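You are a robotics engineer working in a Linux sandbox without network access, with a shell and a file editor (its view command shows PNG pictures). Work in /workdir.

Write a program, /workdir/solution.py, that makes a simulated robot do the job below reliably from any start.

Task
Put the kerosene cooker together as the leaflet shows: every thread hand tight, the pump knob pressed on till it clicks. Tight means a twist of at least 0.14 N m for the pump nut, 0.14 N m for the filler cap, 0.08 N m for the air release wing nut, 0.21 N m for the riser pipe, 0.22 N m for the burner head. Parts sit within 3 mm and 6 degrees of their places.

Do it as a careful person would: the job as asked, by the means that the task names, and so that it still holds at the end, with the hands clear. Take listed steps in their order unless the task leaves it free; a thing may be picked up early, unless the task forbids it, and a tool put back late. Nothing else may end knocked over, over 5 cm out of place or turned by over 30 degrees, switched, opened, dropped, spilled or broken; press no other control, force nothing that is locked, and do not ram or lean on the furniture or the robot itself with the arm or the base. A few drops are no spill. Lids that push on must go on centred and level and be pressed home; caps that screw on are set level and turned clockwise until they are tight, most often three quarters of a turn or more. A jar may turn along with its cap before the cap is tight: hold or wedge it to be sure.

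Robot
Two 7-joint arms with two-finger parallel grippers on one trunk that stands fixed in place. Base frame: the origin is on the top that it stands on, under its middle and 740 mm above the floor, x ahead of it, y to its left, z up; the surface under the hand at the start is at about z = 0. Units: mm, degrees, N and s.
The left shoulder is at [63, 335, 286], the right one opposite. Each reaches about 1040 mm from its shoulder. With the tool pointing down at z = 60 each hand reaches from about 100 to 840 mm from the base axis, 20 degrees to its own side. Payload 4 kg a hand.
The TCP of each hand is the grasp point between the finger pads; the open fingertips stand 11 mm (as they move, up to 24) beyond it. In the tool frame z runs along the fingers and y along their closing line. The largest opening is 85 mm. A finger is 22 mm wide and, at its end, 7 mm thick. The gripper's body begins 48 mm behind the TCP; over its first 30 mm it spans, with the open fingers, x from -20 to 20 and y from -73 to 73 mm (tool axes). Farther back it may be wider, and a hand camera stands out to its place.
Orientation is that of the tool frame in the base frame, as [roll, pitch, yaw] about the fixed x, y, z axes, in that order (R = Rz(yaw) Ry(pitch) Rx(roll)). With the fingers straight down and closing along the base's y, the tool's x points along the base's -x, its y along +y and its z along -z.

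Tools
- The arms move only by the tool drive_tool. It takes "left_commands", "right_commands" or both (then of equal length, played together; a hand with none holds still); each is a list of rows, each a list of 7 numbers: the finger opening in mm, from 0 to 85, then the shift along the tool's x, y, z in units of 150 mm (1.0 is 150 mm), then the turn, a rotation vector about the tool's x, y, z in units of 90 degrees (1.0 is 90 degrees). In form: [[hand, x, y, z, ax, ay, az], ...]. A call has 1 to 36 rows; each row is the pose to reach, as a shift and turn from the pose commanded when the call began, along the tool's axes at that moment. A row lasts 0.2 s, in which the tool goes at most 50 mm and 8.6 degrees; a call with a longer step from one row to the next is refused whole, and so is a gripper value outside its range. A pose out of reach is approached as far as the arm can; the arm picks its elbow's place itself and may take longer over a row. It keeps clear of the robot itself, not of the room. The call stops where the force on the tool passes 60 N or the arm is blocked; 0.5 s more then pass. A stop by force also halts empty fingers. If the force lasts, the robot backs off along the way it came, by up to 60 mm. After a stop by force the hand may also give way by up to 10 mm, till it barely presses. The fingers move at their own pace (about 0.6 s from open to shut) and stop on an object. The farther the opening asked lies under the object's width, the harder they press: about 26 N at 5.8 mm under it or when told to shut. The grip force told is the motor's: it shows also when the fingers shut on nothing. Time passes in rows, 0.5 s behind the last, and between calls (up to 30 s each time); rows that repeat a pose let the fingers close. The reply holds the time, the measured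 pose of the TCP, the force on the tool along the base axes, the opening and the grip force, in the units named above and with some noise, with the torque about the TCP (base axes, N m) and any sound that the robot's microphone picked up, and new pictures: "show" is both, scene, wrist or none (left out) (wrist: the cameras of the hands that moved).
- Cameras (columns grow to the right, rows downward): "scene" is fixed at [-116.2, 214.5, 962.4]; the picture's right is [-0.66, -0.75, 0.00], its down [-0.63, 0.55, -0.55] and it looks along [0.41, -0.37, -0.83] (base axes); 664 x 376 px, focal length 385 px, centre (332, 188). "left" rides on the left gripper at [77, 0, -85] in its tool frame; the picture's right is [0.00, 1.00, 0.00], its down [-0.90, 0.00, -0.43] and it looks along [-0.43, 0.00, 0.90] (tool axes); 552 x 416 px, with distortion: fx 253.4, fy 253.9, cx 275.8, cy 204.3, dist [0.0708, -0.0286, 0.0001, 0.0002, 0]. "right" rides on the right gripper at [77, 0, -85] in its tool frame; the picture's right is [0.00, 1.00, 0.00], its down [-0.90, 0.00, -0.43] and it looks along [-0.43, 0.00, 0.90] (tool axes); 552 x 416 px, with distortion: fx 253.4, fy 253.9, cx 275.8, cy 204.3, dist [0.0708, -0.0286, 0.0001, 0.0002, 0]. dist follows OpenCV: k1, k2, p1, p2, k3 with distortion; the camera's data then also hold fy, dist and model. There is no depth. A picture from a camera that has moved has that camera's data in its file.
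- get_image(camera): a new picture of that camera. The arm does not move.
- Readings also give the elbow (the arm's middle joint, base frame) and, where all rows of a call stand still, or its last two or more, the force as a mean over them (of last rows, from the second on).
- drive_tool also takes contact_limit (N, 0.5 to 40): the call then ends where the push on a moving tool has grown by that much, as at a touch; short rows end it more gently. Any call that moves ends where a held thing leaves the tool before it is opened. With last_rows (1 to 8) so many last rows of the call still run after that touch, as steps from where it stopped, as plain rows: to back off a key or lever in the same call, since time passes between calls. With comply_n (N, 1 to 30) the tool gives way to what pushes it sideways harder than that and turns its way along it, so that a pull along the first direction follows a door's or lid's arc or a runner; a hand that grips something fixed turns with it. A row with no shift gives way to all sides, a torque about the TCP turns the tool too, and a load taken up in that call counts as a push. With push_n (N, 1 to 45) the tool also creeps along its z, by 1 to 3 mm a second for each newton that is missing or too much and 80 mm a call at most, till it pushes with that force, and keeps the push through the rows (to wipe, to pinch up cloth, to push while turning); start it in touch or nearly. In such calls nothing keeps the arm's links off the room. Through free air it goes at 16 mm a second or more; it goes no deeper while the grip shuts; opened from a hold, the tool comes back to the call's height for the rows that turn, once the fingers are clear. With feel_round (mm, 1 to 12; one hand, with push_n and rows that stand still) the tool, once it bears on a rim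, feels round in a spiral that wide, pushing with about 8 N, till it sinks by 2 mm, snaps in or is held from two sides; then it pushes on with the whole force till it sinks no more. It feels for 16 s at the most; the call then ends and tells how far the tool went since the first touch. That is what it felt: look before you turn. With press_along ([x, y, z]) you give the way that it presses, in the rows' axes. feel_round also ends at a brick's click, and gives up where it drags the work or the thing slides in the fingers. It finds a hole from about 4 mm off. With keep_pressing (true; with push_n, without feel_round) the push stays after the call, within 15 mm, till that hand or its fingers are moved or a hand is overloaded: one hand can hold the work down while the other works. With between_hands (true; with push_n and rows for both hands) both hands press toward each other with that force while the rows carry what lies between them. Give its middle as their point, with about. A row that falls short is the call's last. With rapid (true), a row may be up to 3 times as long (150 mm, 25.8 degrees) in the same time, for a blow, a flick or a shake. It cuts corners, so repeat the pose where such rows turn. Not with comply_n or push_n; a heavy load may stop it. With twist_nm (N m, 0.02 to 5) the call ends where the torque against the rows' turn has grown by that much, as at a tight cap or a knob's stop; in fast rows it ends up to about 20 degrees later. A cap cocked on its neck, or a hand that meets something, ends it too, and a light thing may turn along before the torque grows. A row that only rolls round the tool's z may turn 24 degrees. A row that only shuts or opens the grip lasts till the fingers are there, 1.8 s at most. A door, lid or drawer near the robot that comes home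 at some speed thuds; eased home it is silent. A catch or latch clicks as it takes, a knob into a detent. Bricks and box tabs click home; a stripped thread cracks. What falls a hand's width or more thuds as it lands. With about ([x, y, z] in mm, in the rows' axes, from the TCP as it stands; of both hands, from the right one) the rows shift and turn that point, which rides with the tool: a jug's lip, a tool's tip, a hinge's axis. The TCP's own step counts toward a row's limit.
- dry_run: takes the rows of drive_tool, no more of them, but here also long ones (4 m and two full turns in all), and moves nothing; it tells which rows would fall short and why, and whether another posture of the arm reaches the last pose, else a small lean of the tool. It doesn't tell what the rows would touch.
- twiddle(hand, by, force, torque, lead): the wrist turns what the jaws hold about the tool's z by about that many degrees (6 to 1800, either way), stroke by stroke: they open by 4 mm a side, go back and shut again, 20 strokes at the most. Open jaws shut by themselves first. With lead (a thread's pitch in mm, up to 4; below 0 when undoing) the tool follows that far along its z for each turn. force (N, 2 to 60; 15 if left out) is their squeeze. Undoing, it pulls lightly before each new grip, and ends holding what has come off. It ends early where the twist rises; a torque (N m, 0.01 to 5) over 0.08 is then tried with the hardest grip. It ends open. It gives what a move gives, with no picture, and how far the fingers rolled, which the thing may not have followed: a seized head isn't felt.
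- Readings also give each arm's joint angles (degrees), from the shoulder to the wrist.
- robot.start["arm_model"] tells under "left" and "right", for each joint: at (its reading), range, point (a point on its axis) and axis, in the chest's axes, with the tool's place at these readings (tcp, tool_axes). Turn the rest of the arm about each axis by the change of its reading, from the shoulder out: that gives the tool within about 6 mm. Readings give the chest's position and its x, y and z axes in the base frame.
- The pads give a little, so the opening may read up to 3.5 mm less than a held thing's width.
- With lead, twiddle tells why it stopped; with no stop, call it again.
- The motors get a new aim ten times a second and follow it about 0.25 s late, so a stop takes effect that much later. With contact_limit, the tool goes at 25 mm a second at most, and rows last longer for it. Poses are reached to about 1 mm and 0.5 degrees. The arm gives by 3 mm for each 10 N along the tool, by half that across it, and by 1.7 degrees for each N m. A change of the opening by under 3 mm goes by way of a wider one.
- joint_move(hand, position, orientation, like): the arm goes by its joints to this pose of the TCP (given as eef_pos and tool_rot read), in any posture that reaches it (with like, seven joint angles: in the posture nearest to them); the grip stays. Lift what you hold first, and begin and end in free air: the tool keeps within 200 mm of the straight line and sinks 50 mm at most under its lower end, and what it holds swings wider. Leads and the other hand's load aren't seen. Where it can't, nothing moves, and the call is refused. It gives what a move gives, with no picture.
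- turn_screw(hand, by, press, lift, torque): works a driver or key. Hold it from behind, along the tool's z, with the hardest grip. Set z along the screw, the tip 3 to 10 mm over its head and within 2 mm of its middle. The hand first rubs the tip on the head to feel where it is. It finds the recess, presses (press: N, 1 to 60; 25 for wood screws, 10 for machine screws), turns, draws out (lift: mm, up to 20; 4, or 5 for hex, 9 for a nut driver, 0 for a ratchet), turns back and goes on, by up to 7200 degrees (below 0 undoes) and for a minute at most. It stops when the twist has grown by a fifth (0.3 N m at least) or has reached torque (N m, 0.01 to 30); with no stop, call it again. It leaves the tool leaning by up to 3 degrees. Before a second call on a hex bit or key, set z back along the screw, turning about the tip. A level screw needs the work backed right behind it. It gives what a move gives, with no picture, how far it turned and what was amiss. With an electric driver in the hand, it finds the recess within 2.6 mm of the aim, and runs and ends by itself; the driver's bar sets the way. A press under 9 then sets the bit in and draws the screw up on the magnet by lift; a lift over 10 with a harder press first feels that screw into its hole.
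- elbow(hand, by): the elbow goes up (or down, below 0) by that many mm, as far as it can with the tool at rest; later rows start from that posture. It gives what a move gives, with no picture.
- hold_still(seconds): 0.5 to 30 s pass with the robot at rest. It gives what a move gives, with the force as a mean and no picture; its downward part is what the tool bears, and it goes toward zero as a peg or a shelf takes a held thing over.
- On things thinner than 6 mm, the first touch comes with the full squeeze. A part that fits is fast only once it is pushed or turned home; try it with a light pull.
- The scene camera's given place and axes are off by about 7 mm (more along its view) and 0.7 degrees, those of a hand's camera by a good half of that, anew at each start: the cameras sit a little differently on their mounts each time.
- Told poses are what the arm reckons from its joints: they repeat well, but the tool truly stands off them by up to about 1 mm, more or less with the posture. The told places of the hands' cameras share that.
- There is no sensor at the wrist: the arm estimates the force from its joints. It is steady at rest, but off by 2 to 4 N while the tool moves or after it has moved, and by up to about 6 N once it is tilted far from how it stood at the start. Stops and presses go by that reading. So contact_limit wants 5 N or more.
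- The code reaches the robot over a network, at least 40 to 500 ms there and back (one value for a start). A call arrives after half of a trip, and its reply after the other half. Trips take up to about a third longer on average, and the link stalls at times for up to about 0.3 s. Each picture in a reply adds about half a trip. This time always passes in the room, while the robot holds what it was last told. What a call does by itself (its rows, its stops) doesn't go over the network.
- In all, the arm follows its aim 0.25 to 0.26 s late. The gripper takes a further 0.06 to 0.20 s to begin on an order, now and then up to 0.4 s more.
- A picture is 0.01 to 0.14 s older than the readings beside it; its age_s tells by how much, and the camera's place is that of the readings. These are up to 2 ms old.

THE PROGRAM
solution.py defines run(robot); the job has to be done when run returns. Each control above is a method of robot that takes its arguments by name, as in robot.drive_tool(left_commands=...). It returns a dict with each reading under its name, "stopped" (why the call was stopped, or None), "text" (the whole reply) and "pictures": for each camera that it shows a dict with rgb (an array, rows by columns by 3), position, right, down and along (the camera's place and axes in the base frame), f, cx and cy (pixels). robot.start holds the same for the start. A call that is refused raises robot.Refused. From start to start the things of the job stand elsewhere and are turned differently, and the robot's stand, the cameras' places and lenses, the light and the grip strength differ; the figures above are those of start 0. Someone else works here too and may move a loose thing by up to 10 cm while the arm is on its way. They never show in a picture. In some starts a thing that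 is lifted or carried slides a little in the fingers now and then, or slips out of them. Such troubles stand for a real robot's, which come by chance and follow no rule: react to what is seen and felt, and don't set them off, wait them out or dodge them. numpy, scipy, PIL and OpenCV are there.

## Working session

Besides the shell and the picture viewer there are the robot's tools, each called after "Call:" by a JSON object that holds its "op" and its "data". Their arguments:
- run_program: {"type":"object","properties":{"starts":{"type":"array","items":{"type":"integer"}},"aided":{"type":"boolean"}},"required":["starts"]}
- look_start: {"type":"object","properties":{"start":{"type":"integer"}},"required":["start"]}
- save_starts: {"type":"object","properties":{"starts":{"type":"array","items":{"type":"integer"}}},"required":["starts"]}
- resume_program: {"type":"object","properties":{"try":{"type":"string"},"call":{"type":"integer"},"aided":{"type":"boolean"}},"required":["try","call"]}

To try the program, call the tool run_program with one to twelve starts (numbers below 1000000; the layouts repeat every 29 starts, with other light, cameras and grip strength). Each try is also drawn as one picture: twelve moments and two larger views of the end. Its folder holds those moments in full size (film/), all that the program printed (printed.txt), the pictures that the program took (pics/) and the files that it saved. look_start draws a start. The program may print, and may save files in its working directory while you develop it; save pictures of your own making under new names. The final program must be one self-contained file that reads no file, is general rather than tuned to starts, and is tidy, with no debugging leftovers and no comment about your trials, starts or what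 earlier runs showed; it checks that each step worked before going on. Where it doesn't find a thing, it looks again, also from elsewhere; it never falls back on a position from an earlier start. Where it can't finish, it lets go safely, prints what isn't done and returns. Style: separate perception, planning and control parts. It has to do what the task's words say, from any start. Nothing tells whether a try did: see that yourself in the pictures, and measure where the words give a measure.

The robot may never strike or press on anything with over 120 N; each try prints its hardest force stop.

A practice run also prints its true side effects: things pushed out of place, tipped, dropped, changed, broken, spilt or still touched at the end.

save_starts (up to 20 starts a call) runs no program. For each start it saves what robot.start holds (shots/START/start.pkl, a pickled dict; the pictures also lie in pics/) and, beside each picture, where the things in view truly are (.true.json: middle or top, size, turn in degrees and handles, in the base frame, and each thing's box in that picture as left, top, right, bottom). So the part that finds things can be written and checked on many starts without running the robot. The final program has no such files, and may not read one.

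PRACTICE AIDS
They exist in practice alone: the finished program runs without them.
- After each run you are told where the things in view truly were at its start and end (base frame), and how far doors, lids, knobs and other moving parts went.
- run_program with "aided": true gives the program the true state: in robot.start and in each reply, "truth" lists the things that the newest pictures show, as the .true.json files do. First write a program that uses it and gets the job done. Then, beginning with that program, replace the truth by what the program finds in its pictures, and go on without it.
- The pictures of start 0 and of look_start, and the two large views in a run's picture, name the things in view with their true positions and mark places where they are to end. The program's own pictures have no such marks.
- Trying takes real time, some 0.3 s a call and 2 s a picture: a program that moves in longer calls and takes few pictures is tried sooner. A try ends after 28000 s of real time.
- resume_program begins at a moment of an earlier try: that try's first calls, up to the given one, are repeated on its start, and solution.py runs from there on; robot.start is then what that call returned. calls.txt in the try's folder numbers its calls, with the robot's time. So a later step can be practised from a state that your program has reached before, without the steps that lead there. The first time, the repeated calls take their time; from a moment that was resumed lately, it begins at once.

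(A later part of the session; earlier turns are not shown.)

```bash
cd /workdir; cat src/e_find.py
```

```text
SURE, LIKELY, FAIR, DOUBTFUL, MISSING = 0.52, 0.4, 0.33, 0.25, 0.13     # grades of a thing's quality


def likeness(colours, colour):
    """How well colours fit one that glare may wash out or shade deepen, from 0 to 1."""
    tint = np.array(colour[:2])
    depth = np.clip(colours[..., :2] @ tint / (tint @ tint), 0.55, 1.35)
    off = np.linalg.norm(colours[..., :2] - depth[..., None] * tint, axis=-1) / (0.08 + 0.11 * np.linalg.norm(tint))
    return np.exp(-0.5 * off ** 2 - 0.5 * ((colours[..., 2] - colour[2]) / 0.65) ** 2)


class Chart:
    """Pictures laid out on the table around a point, as seen from above."""

    def __init__(self, views, middle, radius, step=3.0):
        self.views, self.step = views, step
        count = len(span(radius, step))
        self.cells = (lattice(span(radius, step), span(radius, step), [0]) + [*middle[:2], 0]).reshape(count, count, 3)

    def layers(self, height):
        """For each view: the rows and columns that it covers, their colours, and which of them it shows well."""
        for view in self.views:
            steep = np.linalg.norm(self.cells[..., :2] - view.eye[:2], axis=-1) < 1.25 * (view.eye[2] - height)
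            if steep.sum() > 100:
                window = ndimage.find_objects(steep.astype(int))[0]
                pixels = view.project(self.cells[window] + height * Z)
                yield window, sample(view.colour, pixels), steep[window] & view.shows(pixels)

    def blend(self, height, measure):
        """The mean of a measure over the views, in which the lower values count more: what one view hides, another shows."""
        total, weight = np.zeros((2, *self.cells.shape[:2]), np.float32)
        for window, colours, shown in self.layers(height):
            total[window] += shown * np.sqrt(measure(colours, shown))
            weight[window] += shown
        return (total / (weight + 0.15)) ** 2

    def oddness(self, colours, shown):
        """How much each cell differs from its surroundings."""
        filled = np.where(shown[..., None], colours, colours[tuple(ndimage.distance_transform_edt(~shown, return_indices=True)[1])])
        around = cv2.medianBlur(np.uint8(np.clip(filled * 80 + 128, 0, 255)), 2 * int(42 / self.step) + 1)
        off = (((colours - (around - 127.5) / 80) / (0.16, 0.16, 0.4)) ** 2).sum(-1)
        return off / (off + 1)

    def peaks(self, score, apart, least):
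        tops = np.argwhere((score == ndimage.maximum_filter(score, int(2 * apart / self.step))) & (score > least))
        return [(score[tuple(top)], self.cells[tuple(top)]) for top in tops]

    def outline_poses(self, kind, height, lying=np.eye(4), period=360, count=2):
        """The poses in which the outline of a large thing best covers its colour, and nothing else of that colour."""
        alike = self.blend(height, lambda colours, _: likeness(colours, kind.colour))
        half, found = int((kind.radius + 25) / self.step), []
        for spin in np.arange(0, period, 5):
            pose = turn(Z, spin) @ lying @ shift(*-kind.middle)
            inside = np.zeros((2 * half + 1,) * 2, np.uint8)
            inside[tuple(np.round(carry(pose, kind.points)[:, :2] / self.step).astype(int).T + half)] = 1
            inside = cv2.morphologyEx(inside, cv2.MORPH_CLOSE, disc(2))
            rim = cv2.dilate(inside, disc(int(18 / self.step))) - inside
            score = cv2.filter2D(alike, -1, np.float32(inside / inside.sum() - 0.7 * rim / rim.sum()), borderType=cv2.BORDER_CONSTANT)
            found += [(value, shift(*cell) @ pose) for value, cell in self.peaks(score, 60, 0.5 * score.max() + 0.01)]
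        poses = []
        for _, pose in sorted(found, key=lambda entry: -entry[0]):
            if all(flat_distance(carry(pose, kind.middle), carry(other, kind.middle)) > 60 for other in poses):
                poses.append(pose)
        return poses[:count]


def floor_under(points, scenery):
    """The height of the table, or of the board, under each point."""
    floor = np.zeros(len(points))
    for thing in scenery:
        if thing.kind is BOARD:
            floor[BOARD.solids[0].distance(carry(inverse(thing.pose), points) * [1, 1, 0] + Z) < 0] = BOARD.height
    return floor


def settled(kind, pose, scenery):
    """The pose raised or lowered until the thing touches the table or the board."""
    points = carry(pose, kind.points)
    return shift(z=(floor_under(points, scenery) - points[:, 2]).max()) @ pose


def blockers(view, kind, pose, scenery):
    """The bodies that may stand between a camera and a thing."""
    sight = beads([carry(pose, kind.middle), view.eye], 15)
    return [thing.body for thing in scenery if thing.kind not in (BOARD, STAND)
            and np.linalg.norm(sight - thing.middle, axis=1).min() < thing.kind.radius + kind.radius]


def best_views(views, kind, pose, scenery, count):
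    """The views that show most of a thing, favouring near ones and different directions."""
    points, worth = carry(pose, kind.hull[::max(1, len(kind.hull) // 24)]), {}
    for view in views:
        seen = view.shows(view.project(points)) & (carry(inverse(view.pose), points)[:, 2] > 30)
        if seen.mean() > 0.4:
            seen &= ~hidden(points, view.eye, blockers(view, kind, pose, scenery))
            worth[view] = seen.mean() ** 2 / np.linalg.norm(view.eye - points.mean(0))
    chosen = []
    while worth and len(chosen) < count:
        chosen.append(max(worth, key=worth.get))
        worth = {view: value * min(1.0, 0.6 + angle_between(view.eye - points.mean(0), chosen[-1].eye - points.mean(0)) / 60)
                 for view, value in worth.items() if view is not chosen[-1] and value > 0.3 * worth[chosen[-1]]}
    return chosen


def slide_to_edges(views, kind, pose, reach, scenery):
    """The pose shifted along the table to where its edges fit best, and how well they do."""
    pixel = max(np.linalg.norm(view.eye - pose[:3, 3]) / view.focal[0] for view in views)
    step = max(1.5 * pixel, reach / 14)
    trials = shifted(pose, lattice(span(reach, step), span(reach, step), [0]))
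    spacing = max(3.0, kind.radius / pixel / 8)
    sums, counts = zip(*(edge_match(view, kind.solids, pose, trials, blockers(view, kind, pose, scenery), spacing) for view in views))
    match = sum(sums) / (sum(counts) + 10)
    if kind.polished:
        match += 0.5 * np.mean([sheen_match(view, kind, pose, trials) for view in views], axis=0)
    return trials[np.argmax(match)], match.max()


def colour_match(views, kind, pose, scenery):
    """The share of a thing's visible surface that has its colour."""
    every = max(1, len(kind.skin[0]) // 250)
    points, normals = carry(pose, kind.skin[0][::every]), kind.skin[1][::every] @ pose[:3, :3].T
    total = weight = 0.0
    for view in views:
        facing, pixels = (unit(view.eye - points) * normals).sum(1), view.project(points)
        rgb = sample(view.rgb, pixels)
        seen = (facing > 0.3) & view.shows(pixels) & (rgb.min(1) < 235)
        seen[seen] = ~hidden((points + 0.3 * normals)[seen], view.eye, [(kind.solids, pose), *blockers(view, kind, pose, scenery)])
        glaring = rgb[seen].max(1) > 245
        total += facing[seen] @ np.maximum(likeness(sample(view.colour, pixels[seen]), kind.colour), 0.35 * glaring)
        weight += facing[seen].sum()
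    return (total + 1) / (weight + 4)


def refine(views, kind, pose, scenery, slack, sigmas=(2.5, 1.5, 1.0, 0.8), pivot=None):
    """Fit a thing's pose to the pictures; `slack` gives its freedom along and about the base's axes."""
    centre = shift(*carry(pose, kind.middle if pivot is None else pivot))
    front = {view: blockers(view, kind, pose, scenery) for view in views}

    def moved(values):
        return centre @ nudge(values) @ inverse(centre) @ pose

    fit = fit_edges(lambda values: [(view, kind.solids, moved(values), front[view]) for view in views], np.zeros(6), slack, sigmas)
    return moved(fit.values), fit


def appraise(views, kind, pose, scenery, slack, **options):
    """The thing at its fitted pose; its quality joins what its edges and its colour say, and whether it could lie there."""
    pose, fit = refine(views, kind, pose, scenery, slack, **options)
    if kind.polished:
        colour = 0.3 + 1.3 * np.mean([sheen_match(view, kind, pose, pose[None])[0] for view in views])
    else:
        colour = min(1.0, 0.35 + 1.3 * colour_match(views, kind, pose, scenery))
    sunk = np.mean(floor_under(carry(pose, kind.hull), scenery) > carry(pose, kind.hull)[:, 2] + 5) if kind in SMALL_PARTS else 0
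    return Thing(kind, pose, colour * fit.support * fit.count / (fit.count + 15) * (0.75 if sunk > 0.1 else 1), fit.count)


def board_edge(kind, spot, scenery):
    """The share of the ground around a part that is board, and the direction in which that lies."""
    reach = np.linalg.norm(kind.hull[kind.hull[:, 2] < 1, :2], axis=1).max() + 8
    ring = np.array([bearing(side) for side in range(0, 360, 6)])
    raised = floor_under(spot + reach * ring, scenery) > 0
    return raised.mean(), unit(ring[raised].sum(0))


def level_poses(kind, spot, scenery):
    """The ways in which a part may stand at a spot, upright or upside down."""
    share, _ = board_edge(kind, spot, scenery)
    floors = [0.0] * bool(share < 1) + [BOARD.height] * bool(share > 0)
    if kind is WASHER and share > 0:
        floors.append(BOARD.height + STAND.height)
    spins = np.arange(0, kind.period, 20) if kind.period else [0]
    return [shift(*spot[:2], floor + kind.middle[2]) @ turn(Z, spin) @ turn(X, tilt) @ shift(*-kind.middle)
            for tilt in kind.rests if tilt in (0, 180) for spin in spins for floor in floors]


def odd_poses(kind, spot, scenery):
    """The ways in which a part may lie on its side at a spot, or lean on the board's edge."""
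    ways = [turn(Z, spin) @ turn(X, tilt) for tilt in kind.rests if tilt not in (0, 180)
            for spin in np.linspace(0, 360, int(1.1 * kind.radius), endpoint=False)]
    share, uphill = board_edge(kind, spot, scenery)
    if 0 < share < 0.65:
        ways += [turn(np.cross(uphill, Z), tilt) for tilt in (11, 18, 26)]
    return [settled(kind, shift(*spot[:2]) @ axes @ shift(*-kind.middle), scenery) for axes in ways]


def identify(views, kind, spot, scenery, level):
    """The best account of a small part near a spot, standing level or not; None if there is none."""
    views = best_views(views, kind, settled(kind, shift(*spot[:2]), scenery), scenery, 4)
    poses = (level_poses if level else odd_poses)(kind, spot * [1, 1, 0], scenery) if views else []
    reach = 14 + kind.radius * (0.45 if level else 0.1)
    trials = sorted((slide_to_edges(views, kind, pose, reach, scenery) for pose in poses), key=lambda trial: -trial[1])
    slack = [3, 3, 0.3, 0.01, 0.01, 12] if level else [3, 3, 1.5, 6, 6, 12]
    return likeliest(appraise(views, kind, pose, scenery, slack) for pose, match in trials[:3] if match > max(0.1, 0.75 * trials[0][1]))


def credible(thing):
    """Whether the pictures show a thing well enough; thin rods show few edges."""
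    return thing.quality > (DOUBTFUL if thing.kind in RODS else FAIR)


def likeliest(things):
    return max(filter(None, things), key=lambda thing: thing.evidence, default=None)


def find_large(views, chart, kind, scenery):
    """The likeliest pose of a large thing that stands level on the table, or None."""
    height, spins = {TANK: (55, span(180, 6)), BOARD: (8, span(6, 2)), RACK: (38, span(6, 2)), PAN_SUPPORT: (4, span(45, 5))}[kind]
    things = []
    for pose in chart.outline_poses(kind, height, period=90 if kind is TANK else kind.period):
        pose = shift(z=-pose[2, 3]) @ pose
        seen = best_views(views, kind, pose, scenery, 5)
        if seen:
            pose = max((slide_to_edges(seen[:3], kind, pose @ turn(Z, spin), 18, scenery) for spin in spins), key=lambda trial: trial[1])[0]
            things.append(appraise(seen, kind, pose, scenery, [4, 4, 0.01, 0.01, 0.01, 3], sigmas=(3, 2, 1.5, 1, 0.8)))
    return max(things, key=lambda thing: thing.quality, default=None)


def standing_rod(views, kind, foot, scenery):
    """The account of a rod that stands in a hole, or None."""
    pose = shift(*foot)
    views = best_views(views, kind, pose, scenery, 4)
    if not views:
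        return None
    leans = np.array([pose @ turn([*lean, 0]) for lean in lattice(span(5, 0.5), span(5, 0.5))])
    match = sum(edge_match(view, kind.solids, pose, leans, blockers(view, kind, pose, scenery), 4)[0] for view in views)
    best = np.argmax(match * (1 - 0.03 * np.array([tilt_of(lean) for lean in leans])))
    return appraise(views, kind, leans[best], scenery, [1.5, 1.5, 0.3, 1, 1, 0.01], pivot=(0, 0, 0))


def find_rods(views, rack, scenery):
    """What stands in each hole of the rod holder; where the pictures don't show that, a leg may."""
    rods = []
    for foot in carry(rack.pose, RACK_HOLES):
        rod = likeliest(standing_rod(views, kind, foot, scenery) for kind in RODS)
        if rod and rod.quality > DOUBTFUL:
            rods.append(rod)
        elif not rod or rod.quality > MISSING or rod.edges < 60:
            rods.append(Thing(LEG, shift(*foot), 0.0))
    return rods


def find_lying_rod(views, chart, kind, scenery):
    """The likeliest pose of a rod that lies on the table, or None."""
    trials = []
    for pose in chart.outline_poses(kind, 6, turn(X, kind.rests[0]), 360, 4):
        middle = shift(*carry(pose, kind.middle))
        seen = best_views(views, kind, settled(kind, pose, scenery), scenery, 4)
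        turned = [settled(kind, middle @ turn(Z, end + spin) @ inverse(middle) @ pose, scenery) for end in (0, 180) for spin in span(6, 1.5)]
        if seen:
            trials.append((seen, max((slide_to_edges(seen, kind, pose, 15, scenery) for pose in turned), key=lambda trial: trial[1])[0]))
    return likeliest(appraise(seen, kind, pose, scenery, [3, 3, 1.5, 2, 2, 3]) for seen, pose in trials)


def find_small(views, chart, kinds, scenery, is_open, mirages):
    """Match small parts to the places where something of their colour stands out from the table or the board.

    A match counts for less where a mirage of its kind was seen before."""
    def account(kind, spot, level):
        thing = identify(views, kind, spot, scenery, level)
        if thing:
            thing.quality *= 0.7 ** sum(mirage.kind is kind and flat_distance(mirage.middle, thing.middle) < 35 for mirage in mirages)
        return thing

    def blurred(height, measure, size):
        return cv2.GaussianBlur(chart.blend(height, measure), (0, 0), size / chart.step)

    odd, untried = {height: blurred(height, chart.oddness, 7) for height in (10, 24)}, {}
    for kind in kinds:
        alike = {height: blurred(height, lambda colours, _: likeness(colours, kind.colour), 5) for height in odd}
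        peaks = chart.peaks(np.maximum(*(odd[height] * alike[height] for height in odd)), 20, 0.03)
        spots = [cell for _, cell in sorted(peaks, key=lambda peak: -peak[0]) if is_open(cell)]
        untried[kind] = {True: spots, False: spots}
    found, offers = [], []
    for level, count, least in ((True, 7, SURE), (False, 5, SURE), (True, 20, LIKELY), (False, 8, DOUBTFUL)):
        for kind in kinds:
            if all(thing.kind is not kind for thing in found):
                free = [spot for spot in untried[kind][level]
                        if all(flat_distance(spot, thing.middle) > 0.6 * thing.kind.radius + 8 for thing in found)]
                offers += [account(kind, spot, level) for spot in free[:count]]
                untried[kind][level] = free[count:]
        for offer in sorted(filter(None, offers), key=lambda thing: -thing.quality):
            if offer.quality > least and not any(offer.kind is thing.kind or overlap(offer, thing) for thing in found):
                found.append(offer)
    return found


def overlap(a, b):
    """Whether two small things are too near each other for both to be real."""
    return flat_distance(a.middle, b.middle) < 0.5 * (a.kind.radius + b.kind.radius)


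def stand_under(thing, scenery):
    """The little stand that a washer lies on, if it does and that isn't known yet."""
    is_raised = thing.kind is WASHER and BOARD.height + 4 < thing.pose[2, 3] < 2 * BOARD.height + 4
    if not is_raised or any(other.kind is STAND and overlap(other, thing) for other in scenery):
        return []
    return [Thing(STAND, pose_of((*thing.middle[:2], BOARD.height), board.pose[:3, :3])) for board in scenery if board.kind is BOARD]


def find_again(views, thing, scenery):
    """The account that near views give of a part at the place where it is thought to be, or None."""
    kind, pose = thing.kind, thing.pose
    if kind in RODS and tilt_of(pose) < 30:
        return standing_rod(views, kind, pose[:3, 3], scenery)
    slack = [3, 3, 0.3, 0.01, 0.01, 5] if thing.is_level or kind is PAN_SUPPORT else [3, 3, 1.5, 4, 4, 5]
    same, rival = appraise(views, kind, slide_to_edges(views, kind, pose, 10, scenery)[0], scenery, slack), None
    if kind in SMALL_PARTS:
        rival = identify(views, kind, thing.middle, scenery, True)
        if not thing.is_level or likeliest([same, rival]).quality < SURE + 0.1 or 0 < board_edge(kind, thing.middle, scenery)[0] < 1:
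            rival = likeliest([rival, identify(views, kind, thing.middle, scenery, False)])
    return rival if rival and rival.evidence > same.evidence * (1 + 0.7 * np.clip(thing.quality - LIKELY, 0, 0.35)) else same


def follow_up(view, thing, scenery):
    """The part as a new near view shows it, along with the earlier ones unless it was moved since; None if it is gone."""
    views = (*thing.views[-3:], view)
    seen = find_again(views, thing, scenery)
    if seen and thing.views:
        latest = appraise([view], thing.kind, seen.pose, scenery, [0.5, 0.5, 0.3, 0.01, 0.01, 0.01]).quality
        alone = find_again([view], thing, scenery) if latest < LIKELY else None
        if latest < MISSING or alone and alone.quality > max(LIKELY, 1.8 * latest):
            seen, views = alone, (view,)
    unmoved = bool(seen) and np.linalg.norm(seen.middle - thing.middle) < 4
    if not seen or seen.quality < LIKELY - unmoved * (0.05 + 0.1 * thing.quality):
        return None
    return Thing(seen.kind, seen.pose, max(seen.quality, unmoved * thing.quality), seen.edges, views)


def find_in_hand(view, kind, held, scenery):
    """The account of a part between the pads, in the tool's frame: as it was, slid downward, or turned."""
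    def appraised(trials, slack):
        pose = trials[np.argmax(edge_match(view, kind.solids, view.tool @ held, view.tool @ trials, (), 3)[0])]
        fit = fit_edges(lambda v: [(view, kind.solids, view.tool @ nudge(v) @ pose, front)], np.zeros(6), slack, (2, 1.2, 0.8, 0.8), swell=0.3)
        return Thing(kind, nudge(fit.values) @ pose, fit.support, fit.count)

    front, down = blockers(view, kind, view.tool @ held, scenery), unit(-view.tool[2, :3] * [1, 0, 1])
    lean, pitch = 0.15 if kind.radius > 38 else 0.01, min(2.5, 100 / kind.radius)
    pivots = lattice(span(6, 1), np.arange(-8, 17), span(8 * pitch, pitch))
    steady = appraised(held[None], [0.3, 0.3, 0.3, lean, lean, lean])
    slid = appraised(shifted(held, np.outer(np.arange(0 if kind in RODS else -3, 16, 0.5), down)), [0.2, 0.3, 0.8, lean, lean, lean])
    turned = appraised(np.array([shift(x, 0, z) @ turn(Y, angle) @ held for x, z, angle in pivots]), [1, 0.3, 1, lean, 1, lean])
    chance = 1 / math.sqrt(steady.edges + 1)
    handicaps = {steady: 0.02 if kind is LEG else 0, slid: 0 if kind is LEG else 0.5 * chance, turned: 0.2 if kind in RODS else 1.2 * chance}
    return max(handicaps, key=lambda thing: thing.quality - handicaps[thing])


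def find_cooker(view, tank, parts, others):
    """The account of the tank, near its last pose; `parts` are on it, each as (kind, pose on the tank)."""
    def moved(start, values):
        return start @ shift(*values[:3]) @ turn(Z, values[3])

    def appraised(start):
        def scene(values):
            bodies = [(kind.solids, moved(start, values) @ place) for kind, place in [(TANK, np.eye(4)), *parts]]
            return [(view, *body, others + bodies[:k] + bodies[k + 1:]) for k, body in enumerate(bodies)]

        fit = fit_edges(scene, np.zeros(4), [2, 2, 0.2, 1.5], spacing=3.5)
        return Thing(TANK, moved(start, fit.values), fit.support, fit.count)

    tank = shift(z=-tank[2, 3]) @ tank
    found = appraised(tank)
    for reach, turns in ((14, span(12, 2)), (110, span(45, 5))):
        if found.quality < LIKELY:
            spots = lattice(span(reach - 14, 28), span(reach - 14, 28), [0])
            trials = [slide_to_edges([view], TANK, shift(*spot) @ tank @ turn(Z, spin), 14, []) for spot in spots for spin in turns]
            found = max(found, appraised(max(trials, key=lambda trial: trial[1])[0]), key=lambda thing: thing.quality)
    return found


def find_on_cooker(views, kind, seat, scenery):
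    """The account of a part that should be on its seat, where it may stand too high or be turned."""
    def matches_at(pose):
        trials = shifted(pose, lattice([0], [0], np.arange(17.0)))
        sums, counts = zip(*(edge_match(view, kind.solids, pose, trials, blockers(view, kind, seat, scenery), 3) for view in views))
        return sum(sums) / (sum(counts) + 10)

    turned = [seat @ turn(Z, spin) for spin in (span(90, 10) if kind.period == 180 else [0])]
    matches = np.array([matches_at(pose) for pose in turned])
    spin, lift = np.unravel_index(np.argmax(matches), matches.shape)
    home, high = (appraise(views, kind, pose, scenery, [0.7, 0.7, 1, 1, 1, 4], pivot=(0, 0, 0))
                  for pose in (turned[np.argmax(matches[:, :2].max(1))], shift(z=lift) @ turned[spin]))
    return high if high.quality > 1.15 * home.quality + 0.03 else home
```

```bash
cd /workdir; cat src/f_kin.py src/g_room.py src/i_route.py src/j_survey.py
```

```text
class Linkage:
    """The kinematics of one arm: a shoulder, an elbow and a wrist, with the elbow kept on top."""

    MARGINS = np.array([5, 5, 5, 5, 8, 4, 8])

    def __init__(self, model, chest):
        points, axes = np.array(model["point"]) + chest, unit(model["axis"])
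        tool = pose_of(np.array(model["tcp"]) + chest, Rotation.from_matrix(np.array(model["tool_axes"]).T).as_matrix())
        self.shoulder = np.array([*points[0, :2], points[1, 2]])
        self.foot = self.shoulder * [1, 1, 0]
        self.upper, self.fore = np.linalg.norm(points[3] - points[1]), np.linalg.norm(points[5] - points[3])
        self.hand = np.linalg.norm(tool[:3, 3] - points[5])
        self.low, self.high = np.array(model["range"]).T + np.outer([1, -1], self.MARGINS)
        self.signs, reached = np.zeros(7), np.eye(4)
        for k, (axis, angle) in enumerate(zip(axes, model["at"])):
            own = Y if k % 2 else Z
            self.signs[k] = np.sign(axis @ reached[:3, :3] @ own)
            reached = reached @ turn(own, self.signs[k] * angle)
        self.flange = reached[:3, :3].T @ tool[:3, :3]

    def solve(self, pose):
        """The joint angles for a pose of the tool, or None."""
        reach = pose[:3, 3] - self.hand * pose[:3, 2] - self.shoulder
        span, out = np.linalg.norm(reach), math.hypot(reach[0], reach[1])
        bend = (span ** 2 - self.upper ** 2 - self.fore ** 2) / (2 * self.upper * self.fore)
        if abs(bend) > 0.97 or out < 90:
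            return None
        bend, swing = math.acos(bend), math.atan2(reach[1], reach[0])
        lean = math.atan2(out, reach[2]) - math.atan2(self.fore * math.sin(bend), self.upper + self.fore * math.cos(bend))
        (c, s), (cp, sp) = (math.cos(swing), math.sin(swing)), (math.cos(lean + bend), math.sin(lean + bend))
        rest = np.array([[c * cp, s * cp, -sp], [-s, c, 0], [c * sp, s * sp, cp]]) @ pose[:3, :3] @ self.flange.T
        side = 1 if rest[0, 2] > -0.3 * abs(rest[1, 2]) else -1
        joints = self.signs * np.degrees([
            swing, lean, 0, bend, math.atan2(side * rest[1, 2], side * rest[0, 2]),
            side * math.acos(np.clip(rest[2, 2], -1, 1)), math.atan2(side * rest[2, 1], -side * rest[2, 0])])
        return joints if (joints >= self.low).all() and (joints <= self.high).all() else None

    def bones(self, joints):
        """The shoulder, elbow and wrist, and the pose of the tool."""
        reached, points = pose_of(self.shoulder), []
        for k, (angle, length) in enumerate(zip(self.signs * joints, (0, self.upper, 0, self.fore, 0, self.hand, 0))):
            reached = reached @ turn(Y if k % 2 else Z, angle) @ shift(z=length)
            points.append(reached[:3, 3])
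        return np.array(points[0:5:2]), reached @ pose_of(axes=self.flange)


class Room:
    """What stands in the hands' way: the things that are known, and the space that no picture shows to be free."""

    CELL, CORNER, SHAPE = 10.0, np.array([-500.0, -1250.0]), (165, 250)
    TALL, UNSEEN = 275.0, 700.0     # the heights to allow for on the table and beyond it

    def __init__(self, feet):
        self.cells = self.CORNER + self.CELL * lattice(*map(np.arange, self.SHAPE))
        self.ceiling = np.full(len(self.cells), self.UNSEEN)
        self.sightings = np.zeros(len(self.cells), int)
        self.feet = np.array([*feet, (0, 0, 0)])
        self.explain(self.feet, 90)
        self.things = []
        self.refresh()

    def carve(self, view):
        """Wherever a line of sight reaches the bare table, the space above that line is free."""
        near = np.flatnonzero(np.linalg.norm(self.cells - view.eye[:2], axis=1) < 750)
        for level in (250, 200, 150, 100, 60, 30, 15, 0):
            if level < view.eye[2] - 60:
                free = near[sample(view.bare, view.project(np.c_[self.cells[near], np.full(len(near), level)])) > 250]
                self.ceiling[free] = np.minimum(self.ceiling[free], level)
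                self.sightings[free] += level == 0
        under_hand = np.linalg.norm(self.cells - view.tool[:2, 3], axis=1) < 135
        self.ceiling[under_hand] = np.minimum(self.ceiling[under_hand], self.TALL)

    def explain(self, points, margin):
        """Take whatever hides the table near these points to be something known."""
        self.ceiling[cKDTree(points[:, :2]).query(self.cells, distance_upper_bound=margin)[0] < margin] = 0

    def add(self, *things):
        for thing in things:
            self.things.append(thing)
            if thing.quality > LIKELY or thing.kind not in SMALL_PARTS:
                self.explain(thing.points, 22)
        self.refresh()

    def remove(self, *things):
        self.things = [thing for thing in self.things if thing not in things]
        self.refresh()

    def apart_from(self, thing):
        return [other for other in self.things if other is not thing]

    def refresh(self, without=None):
        """Gather the obstacles anew, leaving out the thing that is being handled."""
        self.cloud = np.concatenate([[(0, 0, -100)], *(thing.points for thing in self.apart_from(without))])
        self.cloud = self.cloud[np.abs(self.cloud[:, 2]) > 2]
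        self.tree = cKDTree(self.cloud)
        self.inland = np.full(len(self.cells), -1.0)    # how far each cell lies inside the outline of the table
        table = ndimage.binary_opening((self.sightings > 1).reshape(self.SHAPE), iterations=2).ravel()
        if table.any():
            sides = ConvexHull(self.cells[table]).equations
            self.inland = -(self.cells @ sides[:, :2].T + sides[:, 2]).max(1)
        heights = np.minimum(self.ceiling, np.where(self.inland > 10, self.TALL, self.UNSEEN))
        self.heights = ndimage.maximum_filter(ndimage.minimum_filter(heights.reshape(self.SHAPE), 2), 3).ravel()

    def index(self, points):
        index = np.round((np.asarray(points)[..., :2] - self.CORNER) / self.CELL).astype(int)
        return np.ravel_multi_index(tuple(index.T), self.SHAPE, mode="clip")

    def trespass(self, points):
        """How many of the points lie in space that isn't known to be free."""
        return int((points[:, 2] < self.heights[self.index(points)]).sum())

    def gaps(self, points, most):
        """How far each point is from the known things and the table."""
        return np.minimum(self.tree.query(points, distance_upper_bound=most)[0], np.clip(points[:, 2], 0, most))

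    def clearance(self, tool, width):
        """The gap between the hand and the nearest known thing, up to 20 mm."""
        local = carry(inverse(tool), self.cloud)
        local = local[(np.abs(local[:, :2]) < 120).all(1) & (local[:, 2] < 45)]
        return min([20.0] + [plate.distance(local).min() for plate in hand_solids(width) if len(local)])

    def height_around(self, point, radius):
        return self.cloud[np.linalg.norm(self.cloud[:, :2] - point[:2], axis=1) < radius, 2].max(initial=0)

    def open_ground(self):
        """A test of whether a part not yet known might lie at a spot."""
        tall = ndimage.binary_dilation(ndimage.binary_opening(self.heights.reshape(self.SHAPE) >= 150, np.ones((9, 9)))).ravel()
        taken = cKDTree(np.concatenate([self.feet, *(thing.points for thing in self.things if thing.kind not in (BOARD, STAND)
                                                     and thing.quality > LIKELY - 0.1 * (thing.kind not in SMALL_PARTS))])[:, :2])
        return lambda spot: (self.inland[self.index(spot)] > -15 and not tall[self.index(spot)] and taken.query(spot[:2])[0] > 5
                             and cdist([spot], self.feet).min() > 58)

    def elbow_room(self):
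        """How far each cell is from anything on the table, from the board's edge and from the table's."""
        floor = floor_under(np.c_[self.cells, np.zeros(len(self.cells))], self.things).reshape(self.SHAPE)
        taken = (self.heights > 0) | (self.inland < 30) | (ndimage.morphological_gradient(floor, 2) > 0).ravel()
        taken[self.index(self.cloud[self.cloud[:, 2] > BOARD.height + 1])] = True
        taken |= cdist(self.cells, self.feet[:, :2]).min(1) < 90
        return self.CELL * ndimage.distance_transform_edt(~taken.reshape(self.SHAPE)).ravel()


CRUISE = 335.0                  # height of the tool's centre on its way from place to place
ROW_TURN, ROW_ROLL = 8.0, 23.0  # how far the tool may turn in a row, and how far if it only rolls
MAST = np.concatenate([beads([(0, 0, 0), (0, 0, 110)]) + 30 * bearing(60 * k) for k in range(6)] + [beads([(0, 0, 110), (-190, 0, 900)])])


def skeleton(linkage, joints):
    """Points along the middle of an arm, from its foot to its palm, and the pose of its tool."""
    bones, tool = linkage.bones(joints)
    return beads([linkage.foot, *bones, carry(tool, (0, 0, -60))]), tool


def robot_gap(linkage, joints, width, others):
    """How much room an arm has to spare toward its own foot, the camera mast and the other arm's points."""
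    line, tool = skeleton(linkage, joints)
    hand = carry(tool, hand_points(width))
    return min(cdist(hand, line[:22]).min() - 58, cdist(hand, MAST).min() - 45, cdist(line[12:], MAST).min() - 90,
               cdist(hand, others).min() - 62, cdist(line, others).min() - 132)


@dataclass(eq=False)
class Posture:
    joints: np.ndarray
    pose: np.ndarray


def posture(linkage, pose):
    joints = linkage.solve(pose)
    return None if joints is None else Posture(joints, pose)


def raised(linkage, pose, most):
    """The posture straight above a pose, as high as the arm gets up to `most`; None if that is no height at all."""
    return next(filter(None, (posture(linkage, shift(z=rise) @ pose) for rise in np.arange(most, 15, -15))), None)


def waypoints(linkage, end, cruise):
    """Sets of postures that lead from one end of a route up or back, and on to a comfortable place at cruising height."""
    above = raised(linkage, end.pose, cruise - end.pose[2, 3])
    behind = posture(linkage, end.pose @ shift(z=-100)) if end.pose[2, 2] > -0.94 else None
    out = (end.pose[:3, 3] - linkage.foot) * [1, 1, 0]
    easy = linkage.solve(hand_down(linkage.foot + unit(out) * np.clip(np.linalg.norm(out), 300, 480) + cruise * Z, heading(out)))
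    if easy is not None:
        easy[6] = end.joints[6]
        easy = Posture(easy, linkage.bones(easy)[1])
    return [via for via in ([], [above], [behind], [easy], [above, easy], [behind, easy]) if all(via)]


def goes_straight(a, b):
    """Whether the tool is led along a line between two postures, rather than swung by the joints."""
    way, change = (b.pose - a.pose)[:3, 3], np.abs(b.joints - a.joints)
    parallel = np.abs(b.pose - a.pose)[:3, :3].max() < 0.1 and change.max() < 90
    return parallel and (math.hypot(*way[:2]) < 10 or np.linalg.norm(way) < 110) or change[:6].max() < 15 and change[6] < 40


def passage(linkage, a, b):
    """The postures at short intervals between two others."""
    change, way = np.abs(b.joints - a.joints), inverse(a.pose) @ b.pose
    for share in np.linspace(0, 1, 4 + int(change[:6].max() / 2.5 + change[6] / 12))[1:-1]:
        joints = a.joints + share * (b.joints - a.joints)
        yield Posture(joints, a.pose @ nudge(share * np.r_[way[:3, 3], rotation_vector(way)]) if goes_straight(a, b) else linkage.bones(joints)[1])


@dataclass
class Route:
    postures: list
    blocked: bool       # by something known or by the robot itself
    trespass: float     # how much farther than its start it leads into space that isn't known to be free


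def plan_route(room, linkage, start, goal, width, load, others):
    """The best way between two postures; `load` holds the points of what the hand carries, in the tool's frame."""
    moving = np.concatenate([hand_points(width), load])
    cruise = CRUISE + max(0.0, moving[:, 2].max() - 60)

    @lru_cache(maxsize=None)
    def margins(here):
        """The gaps to things and to the robot, and what they and any trespass cost."""
        points = np.concatenate([carry(here.pose, moving), skeleton(linkage, here.joints)[0][30:-12] - 50 * Z])
        gaps, spare, trespass = room.gaps(points, 30), robot_gap(linkage, here.joints, width, others), room.trespass(points)
        return np.array([gaps.min(), spare, trespass, ((1 - gaps / 30) ** 2).sum() + max(0.0, 1 - spare / 20) + 0.3 * trespass])

    @lru_cache(maxsize=None)
    def troubles(a, b):
        """How often a leg is blocked, how far it trespasses, and its cost; near an end it may be as tight as that is."""
        gaps, spares, trespasses, costs = np.array([margins(here) for here in passage(linkage, a, b)]).T
        gap, spare = np.min([(30, 0), *(margins(end)[:2] for end in (a, b) if end in (start, goal))], axis=0) - 3
        blocked = (gaps < np.clip(gap, 0 if goes_straight(a, b) else 6, 12)) | (spares < min(spare, -15))
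        return np.array([blocked.sum(), np.maximum(0, trespasses - margins(start)[2]).sum(), costs.sum() + 1000 * blocked.sum() + 0.3])

    best, least = None, math.inf
    for out, back in itertools.product(waypoints(linkage, start, cruise), waypoints(linkage, goal, cruise)):
        legs, total = list(itertools.pairwise([start, *out, *back[::-1], goal])), np.zeros(3)
        for leg in legs:
            total += troubles(*leg) if total[2] + 0.3 < least else math.inf
        if total[2] < least:
            best, least = Route([step for leg in legs for step in gentle_steps(linkage, *leg)], total[0] > 0, total[1]), total[2]
    return best


def gentle_steps(linkage, a, b):
    """Split a move of the joints until the tool stays near the straight line in each piece."""
    path = np.array([linkage.bones(joints)[1][:3, 3] for joints in np.linspace(a.joints, b.joints, 9)])
    strays = np.linalg.norm(path - np.linspace(path[0], path[-1], 9), axis=1).max() > 140
    if not goes_straight(a, b) and (strays or path[:, 2].min() < path[[0, -1], 2].min() - 30):
        middle = Posture((a.joints + b.joints) / 2, linkage.bones((a.joints + b.joints) / 2)[1])
        return gentle_steps(linkage, a, middle) + gentle_steps(linkage, middle, b)
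    return [b]


def straight_line(start, end, pace):
    """Poses of the tool a row apart, from just after one pose to another."""
    change = inverse(start) @ end
    way, twist = change[:3, 3], rotation_vector(change)
    rolls_only = np.abs([*way, *twist[:2]]).max() < 1e-6
    count = max(1, math.ceil(np.linalg.norm(way) / pace), math.ceil(np.linalg.norm(twist) / (ROW_ROLL if rolls_only else ROW_TURN)))
    return [start @ shift(*way * k / count) @ turn(twist, k / count) for k in range(1, count + 1)]


def arc(frame, grip, start, end, gently=False):
    """Poses of the tool a row apart, as a part in its grip turns about the z of a frame between two angles."""
    rolls_only = np.abs(grip[:2, 2:]).max() < 1e-6 and not gently
    count = math.ceil(abs(end - start) / (ROW_ROLL if rolls_only else ROW_TURN))
    return [frame @ turn(Z, angle) @ grip for angle in np.linspace(start, end, count + 1)]


def nearest_on_way(poses, pose):
    """The pose on the straight way through some poses that is nearest to another."""
    way = [poses[0], *(step for a, b in itertools.pairwise(poses) for step in straight_line(a, b, 0.1))]
    return min(way, key=lambda step: np.linalg.norm((step - pose)[:3, 3]))
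class Coverage:
    """Chooses where to take the next picture of the table from."""

    def __init__(self, room, cameras, views):
        """`cameras` pairs the linkage of each arm with any view that it took with open fingers."""
        self.room, self.picked = room, np.flatnonzero((np.indices(room.SHAPE) % 3 == 0).all(0))
        self.points = np.c_[room.cells[self.picked], np.zeros(len(self.picked))]
        self.counts = sum((self.covered(view) for view in views), np.zeros(len(self.picked)))
        self.stands, self.last_used = [], None
        for linkage, view in cameras:
            trial = copy.copy(view)
            for out, side, roll in itertools.product((290, 380, 470, 560), span(110, 14), (0, -80, 80, -150, 150)):
                trial.tool = hand_down(linkage.foot + out * bearing(side) + (CRUISE - 20) * Z, side + roll)
                if linkage.solve(trial.tool) is not None:
                    self.stands.append((linkage, trial.tool, self.covered(trial)))

    def covered(self, view):
        steep = np.linalg.norm(self.points[:, :2] - view.eye[:2], axis=1) < 0.95 * view.eye[2]
        return steep & view.shows(view.project(self.points))

    def add(self, view, linkage):
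        self.counts, self.last_used = self.counts + self.covered(view), linkage
        self.stands = [stand for stand in self.stands if np.abs(stand[1] - view.tool).max() > 1.5 or
                       angle_between(stand[1][:3, 0], view.tool[:3, 0]) > 5]

    def ranked(self, middle, radius, thorough):
        """The stands that add enough to what is known around a point, the best first, each as (linkage, pose).

        Bare table needs to be seen only once, unless the search is thorough."""
        near = np.linalg.norm(self.points[:, :2] - middle[:2], axis=1) < radius
        inland = self.room.inland[self.picked]
        cluttered = thorough | (ndimage.maximum_filter(self.room.ceiling.reshape(self.room.SHAPE), 3).ravel()[self.picked] > 0)
        worth = near * np.where(self.counts == 0, inland > -120, cluttered * (inland > 0) * (self.counts < 4) * 2 / (1 + self.counts))
        gains = [worth @ covered * (1.5 if linkage is self.last_used else 1) for linkage, _, covered in self.stands]
        return [self.stands[k][:2] for k in np.argsort(gains)[::-1] if gains[k] > 20]
```

```bash
cd /workdir; cat src/k_grasp.py src/l_arm.py
```

```text
LEANS = (0, *(side * lean for lean in (8, 16, 25, 35, 42, 50, 58, 75, 90, 122, 130, 138, 145, 165) for side in (-1, 1)), 180)
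PICK_GAP, SEAT_GAP = 15.0, 7.0      # by how much the open fingers clear a part, on the table and on the cooker
STAND_OFFS = (120, 95, 70)          # how far from a part the hand stops to look at it
HOVER = 25.0                        # how far above its entry a part stops to be lined up


@dataclass(frozen=True, eq=False)
class Grip:
    hold: Hold
    pose: np.ndarray    # of the tool, in the part's frame
    merit: float        # the share of the hold that the pads cover well


@lru_cache(maxsize=None)
def grips(hold, lean):
    """The ways to close on a hold with the tool leaning from the part's axis by some degrees, the best first."""
    axes = turn(Y, lean) @ turn(X, 180)
    across, along = axes[:3, 0], axes[:3, 2]
    if abs(lean) < 60:
        ends = lattice(span(14, 2), [0], hold.floor + 11 * abs(across[2]) + np.arange(hold.high - hold.floor))
    else:
        ends = lattice(span(14, 1), [0], np.arange(hold.low - 6, hold.high + 6))
        ends = ends[ends[:, 0] * np.sign(along[0]) + 11 * abs(across[0]) < hold.width / 2 + 0.5]
    band = np.linspace(hold.low, hold.high, 13)[:, None] * Z - ends[:, None]
    sideways, depth = band @ across, -band @ along
    cover = np.clip((11 - np.abs(sideways)) / 5, 0, 1) * np.clip(depth / 2.5, 0, 1) * (depth < 36)
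    merits = cover.mean(1) - 0.01 * np.abs(sideways.mean(1)) - 0.001 * depth.mean(1)
    frame = turn(Z, hold.frame[0]) @ shift(y=hold.frame[1])
    return [Grip(hold, frame @ shift(*ends[k] - fingertip(hold.width) * along) @ axes, merits[k])
            for k in np.argsort(-merits) if merits[k] > hold.least]


def turning_width(kind, hold):
    """How far apart the fingers must be to turn around a part."""
    return hold.width if hold.is_round else 2 * kind.hull[:, 0].max()


def squared_up(pose):
    """The same pose of a round part, turned about its axis so that its y is level."""
    up = pose[2, :3]
    return pose @ turn(Z, heading(up)) if math.hypot(up[0], up[1]) > 0.01 else pose


def turned_like(kind, pose, like):
    """The same pose of a part, turned about its axis to be as near as it can to another."""
    spin = heading(pose[:3, :3].T @ like[:3, 0])
    return pose @ turn(Z, spin - wrapped(spin, kind.period) if kind.period else spin)


@dataclass
class Plan:
    """How an arm takes a part and where it brings it: to its seat, or to a spot on the table for a better grip."""
    cost: float
    linkage: Linkage
    grip: Grip
    part: np.ndarray            # the pose of the part, turned about its axis as the grip needs it
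    spot: np.ndarray = None     # its pose on the table, if it doesn't go to its seat


class Planner:
    """Finds grips that fit both where a part lies and where it goes."""

    def __init__(self, room, linkages):
        self.room, self.linkages = room, linkages
        self.shunned = []   # the arms and poses of the tool with which an attempt has failed

    def stand_off(self, linkage, tool):
        return next(filter(None, (posture(linkage, tool @ shift(z=-back)) for back in STAND_OFFS)), None)

    def lift_needed(self, kind, part):
        """How far a part has to rise to clear what stands around it."""
        return max(60, self.room.height_around(part[:3, 3], kind.radius + 100) + 25 - carry(part, kind.hull)[:, 2].min())

    def stance(self, linkage, kind, part, grip, gap):
        """What speaks against a hand holding a part at a pose, coming or leaving; infinite if it can't."""
        room, tool, width = self.room, part @ grip.pose, min(85.0, grip.hold.width + gap)
        hand, here = carry(tool, hand_points(width)), posture(linkage, tool)
        back = here and self.stand_off(linkage, tool)
        if not back or hand[:, 2].min() < 0.5 or hand[hand_points(width)[:, 2] < -20, 2].min() < 8:
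            return math.inf
        other = next(other for other in self.linkages if other is not linkage)
        spare = min(robot_gap(linkage, end.joints, width, beads([other.foot, other.shoulder + 60 * Z])) for end in (here, back))
        clear = math.inf
        for pose, opening in ((tool, width), (tool, grip.hold.width), (tool @ shift(z=-50), width)):
            clear = min(clear, room.clearance(pose, opening)) if min(clear, spare) > 0.5 else 0
        if clear <= 0.5:
            return math.inf
        needed = self.lift_needed(kind, part)
        top = raised(linkage, tool, needed)
        short = needed - (top.pose[2, 3] - tool[2, 3] if top else 0)
        distrust = sum((3 if arm is linkage else 1.5) * max(0.0, 1 - pose_gap(tool, pose, 200) / 400) for arm, pose in self.shunned)
        return (3 / (1 + clear) + max(0.0, 1 - spare / 25) + 0.1 * room.trespass(np.concatenate([hand, carry(back.pose, hand_points(width))]))
                + short / 25 + (STAND_OFFS[0] - np.linalg.norm((back.pose - tool)[:3, 3])) / 50
                + abs(here.joints[6]) / 300 + 0.2 * (abs(here.joints[5]) < 15) + distrust)

    def picks(self, linkage, thing, hold, lean):
        """For each grip of that lean that can take the part: the cost, and the part's pose as the grip needs it."""
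        kind, ways, best = thing.kind, grips(hold, lean), {}
        tips = np.array([carry(grip.pose, np.concatenate([pad.corners for pad in pads(hold.width)])) for grip in ways]).reshape(-1, 3)
        for spin in np.arange(0, 360, kind.period or 15) if ways else ():
            part = (thing.pose if kind.period else squared_up(thing.pose)) @ turn(Z, spin)
            points = carry(part, tips)
            fits = (points[:, 2] - floor_under(points, self.room.things)).reshape(len(ways), -1).min(1) > 0.9
            if fits.any():
                grip = ways[np.argmax(fits)]
                cost = self.stance(linkage, kind, part, grip, PICK_GAP) + 3 * (1 - grip.merit)
                cost += abs((part @ grip.pose)[2, 1]) + max(0.0, tilt_of(part @ grip.pose @ turn(X, 180)) - 35) / 20
                if cost < best.get(grip, (math.inf,))[0]:
                    best[grip] = cost, part
        return best

    def seating(self, linkage, grip, step, tank):
        """The cost of seating a part, its turn about its axis as it goes on, and the sweep of a screwing stroke."""
        kind, pitch = step.kind, 10 if step.thread else step.kind.period or 15
        seat = tank @ step.place @ shift(z=1 if step.thread else 2.5)
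        gap = SEAT_GAP + (turning_width(kind, grip.hold) - grip.hold.width if step.thread else 0)
        spins = np.arange(0, 360, pitch)
        costs = np.array([self.stance(linkage, kind, seat @ turn(Z, spin), grip, gap) for spin in spins])
        hover = tank @ shift(*step.at, step.entry + HOVER + 5)
        starts = np.array([0 if posture(linkage, hover @ turn(Z, spin) @ grip.pose) else math.inf for spin in spins])
        if not step.thread:
            return (costs + starts).min(), spins[np.argmin(costs + starts)], 0
        best = math.inf, 0, 0
        for sweep in range(40, 241, pitch) if grip.hold.is_round else (kind.period,):
            worst = np.max([np.roll(costs, k) for k in range(sweep // pitch + 1)], axis=0) + starts + 100 / sweep
            best = min(best, (worst.min(), spins[np.argmin(worst)], sweep))
        return best

    def spots(self, linkage, thing, finishers):
        """Open places on the table that this arm reaches with ease, and so does one that can seat the part."""
        cells = self.room.cells
        awkward = [np.maximum(0, np.abs(np.linalg.norm(cells - arm.foot[:2], axis=1) - 440) - 130) for arm in (linkage, *finishers)]
        room = self.room.elbow_room()
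        worth = np.minimum(room, 80 + thing.kind.radius) - awkward[0] - np.min(awkward[1:], axis=0) - 0.02 * cdist(cells, [thing.middle[:2]])[:, 0]
        worth += 0.4 * np.minimum(0, cdist(cells, self.room.feet[:, :2]).min(1) - 280)
        worth[room < thing.kind.radius + 8] = -math.inf
        for _ in range(3):
            if worth.max() > -120:
                spot = cells[np.argmax(worth)]
                worth[np.linalg.norm(cells - spot, axis=1) < 90] = -math.inf
                yield spot

    def staging(self, linkage, grip, thing, tilts, spots):
        """The cost of setting a part down at one of some tilts, and its pose there."""
        kind, best = thing.kind, (math.inf, None)
        for tilt in tilts:
            lying = turn(grip.pose[:3, 1], tilt)
            slant = tilt_of(lying @ grip.pose @ turn(X, 180))
            for (rank, spot), spin in itertools.product(enumerate(spots), range(0, 360, 30)) if slant < 60 else ():
                axes = turn(Z, spin) @ lying
                cost = abs(tilt) / 30 + 0.2 * rank + max(0.0, slant - 35) / 20 + 2 * abs(axes[:2, 2] @ unit(spot - linkage.foot[:2]))
                if cost < best[0]:
                    part = settled(kind, shift(*spot) @ axes @ shift(*-kind.middle), self.room.things)
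                    best = min(best, (cost + self.stance(linkage, kind, part, grip, SEAT_GAP), part), key=lambda entry: entry[0])
        return best

    def choose(self, thing, step, tank, most_tilt, last_used):
        """The best plan for a part, or None; it may be set down on the way at any tilt up to `most_tilt`."""
        self.room.refresh(without=thing)
        kind = thing.kind
        seating = lru_cache(maxsize=None)(lambda linkage, grip: self.seating(linkage, grip, step, tank)[0])
        tilts = sorted({side * rest for rest in kind.rests for side in (1, -1) if rest <= most_tilt})

        @lru_cache(maxsize=None)
        def spots(linkage):
            able = ([arm for arm in self.linkages if seating(arm, grip) < math.inf] for lean in LEANS[:7] for grip in grips(kind.holds[0], lean)[:1])
            return list(self.spots(linkage, thing, next(filter(None, able), self.linkages)))

        best = Plan(math.inf, None, None, None)
        for lean, hold, linkage in itertools.product(LEANS, kind.holds, self.linkages):
            direct = abs(lean) / (2.5 if step.thread else 4 if 0 in tilts else 12) + 0.5 * (linkage is not last_used)
            if abs(lean) > (90 if kind in RODS else 60) or step.thread and hold is not kind.holds[0] or kind in SMALL_PARTS and 1 < tilt_of(thing.pose) < 45:
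                direct = math.inf
            staged = 5 + abs(lean) / 40 if tilts else math.inf
            if min(direct, staged) + 0.6 < best.cost and abs(abs(lean) - tilt_of(thing.pose)) < 62:
                for grip, (cost, part) in self.picks(linkage, thing, hold, lean).items():
                    if cost + direct < best.cost:
                        best = min(best, Plan(cost + direct + seating(linkage, grip), linkage, grip, part), key=lambda plan: plan.cost)
                    if cost + staged < best.cost:
                        extra, spot = self.staging(linkage, grip, thing, tilts, spots(linkage))
                        best = min(best, Plan(cost + staged + extra, linkage, grip, part, spot), key=lambda plan: plan.cost)
        self.room.refresh()
        return best if best.cost < math.inf else None


# =============================================================================
# Control: the arms
# =============================================================================

class Setback(Exception):
    """Something didn't work out as planned; `spot` tells where a part was lost, if one was."""

    def __init__(self, message, spot=None):
        super().__init__(message)
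        self.spot = spot


class Impasse(Exception):
    """The job can't be finished."""


@dataclass
class Load:
    """A part in a hand."""
    kind: Kind
    grip: Grip          # as it was planned
    held: np.ndarray    # its pose in the tool's frame, as it was last seen
    origin: np.ndarray  # where it was taken from


class Arm:
    """One arm with its hand and camera; `aim` is the pose that the tool was last told to take."""

    def __init__(self, robot, side):
        self.robot, self.side, self.load, self.sounds = robot, side, None, []
        self.linkage = Linkage(robot.start["arm_model"][side], np.array(robot.start["chest position"]))
        self.note(robot.start)
        self.aim, self.opening = self.pose, min(85.0, self.width)
        self.told_mount = inverse(self.pose) @ camera_pose(robot.start["pictures"][side])
        self.lens = Lens(self.told_mount)

    def note(self, reply):
        read = {key[len(self.side) + 1:]: value for key, value in reply.items() if key.startswith(self.side)}
        self.pose = pose_of(read["eef_pos"], Rotation.from_euler("xyz", read["tool_rot"], degrees=True).as_matrix())
        self.joints, self.width, self.squeeze = np.array(read["joint angles"]), read["width"], read["gripper_force"]
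        self.twist = read["wrist_torque"][2]
        self.fell_short = any("out of reach" in key for key in read)
        self.sounds.append(str(reply.get("heard", "")))

    def call(self, control, **arguments):
        try:
            reply = getattr(self.robot, control)(**arguments)
        except self.robot.Refused as refusal:
            raise Setback(f"the {self.side} arm refused a move ({refusal})") from None
        before = self.pose[:3, 3]
        self.note(reply)
        if self.load and not self.holds(self.load.grip.hold):
            self.aim, way, hold, self.load = self.pose, self.pose[:3, 3] - before, self.load.grip.hold, None
            self.grip(hold.width + SEAT_GAP)
            raise Setback("it slipped out of the fingers", self.pose[:3, 3] - min(200, np.linalg.norm(way)) * unit(way))
        return reply

    def holds(self, hold):
        return self.width > hold.width - min(4.5, 0.45 * hold.width)

    @property
    def posture(self):
        return Posture(self.joints, self.aim)

    @property
    def outline(self):
        return skeleton(self.linkage, self.joints)[0]

    @property
    def cargo(self):
        """Points of the part in the hand, in the tool's frame."""
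        if not self.load:
            return np.zeros((0, 3))
        return carry(self.load.held, self.load.kind.points[::1 + len(self.load.kind.points) // 200])

    def drive(self, poses, opening=None, **options):
        """Lead the tool through the poses, a row each, and then set the fingers; tell whether it was stopped."""
        rows = [(self.opening, pose) for pose in poses]
        if opening is not None:
            rows.append((float(np.clip(opening, 0, 85)), poses[-1] if poses else self.aim))
        for first in range(0, len(rows), 36):
            openings, goals = zip(*rows[first:first + 36])
            steps = [inverse(self.aim) @ goal for goal in goals]
            commands = np.c_[openings, [step[:3, 3] / 150 for step in steps], unwrapped(map(rotation_vector, steps)) / 90]
            self.reply = self.call("drive_tool", **{self.side + "_commands": commands.round(6).tolist()}, **options)
            stopped = self.reply["stopped"]
            if stopped or "push_n" in options:
                self.aim = nearest_on_way([self.aim, *goals], self.pose) if "row's line" in str(stopped) else self.pose
                return True
            self.aim, self.opening = goals[-1], openings[-1]
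            if self.fell_short and np.linalg.norm((self.pose - self.aim)[:3, 3]) > 3:
                self.aim = self.pose
                raise Setback(f"the {self.side} arm fell short of its aim")
        return False

    def glide(self, pose, pace=35):
        """Go to a pose along a straight line, at most `pace` millimetres a row."""
        if self.drive(straight_line(self.aim, pose, pace)):
            raise Setback(f"the {self.side} hand met something")

    def probe(self, pose, force, pace=2):
        """Go slowly toward a pose until the hand meets a force; tell whether it did."""
        return self.drive(straight_line(self.aim, pose, pace), contact_limit=force)

    def feel_round(self):
        """Rub a held part in a spiral on what it bears on, until it sinks in."""
        self.drive([self.aim] * 2, push_n=8, feel_round=4, press_along=(-self.aim[2, :3]).tolist())

    def swing(self, goal):
        """Go to a posture by the joints."""
        angles = Rotation.from_matrix(goal.pose[:3, :3]).as_euler("xyz", degrees=True)
        stopped = self.call("joint_move", hand=self.side, position=goal.pose[:3, 3].tolist(),
                            orientation=angles.tolist(), like=goal.joints.tolist())["stopped"]
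        self.aim = self.pose if stopped else goal.pose
        if stopped:
            raise Setback(f"the {self.side} arm was stopped on its way")

    def follow(self, route):
        for goal in route.postures:
            if goes_straight(self.posture, goal):
                self.glide(goal.pose)
            else:
                self.swing(goal)

    def grip(self, opening):
        self.drive([], opening)

    def lift_elbow(self):
        """Rolling the hand to and fro lets the elbow sag sideways; bring it back on top, clear of the work."""
        if abs(self.joints[2]) > 30:
            self.glide((raised(self.linkage, self.aim, CRUISE - self.aim[2, 3]) or self.posture).pose)
            self.call("elbow", hand=self.side, by=300)

    def look(self):
        """Take a picture, in free air."""
        self.drive([self.aim], show="wrist")
        picture = self.reply["pictures"][self.side]
        self.aim = pose_of(self.pose[:3, 3], camera_pose(picture)[:3, :3] @ self.told_mount[:3, :3].T)
        return View(picture, self.lens, self.aim, self.width)
```

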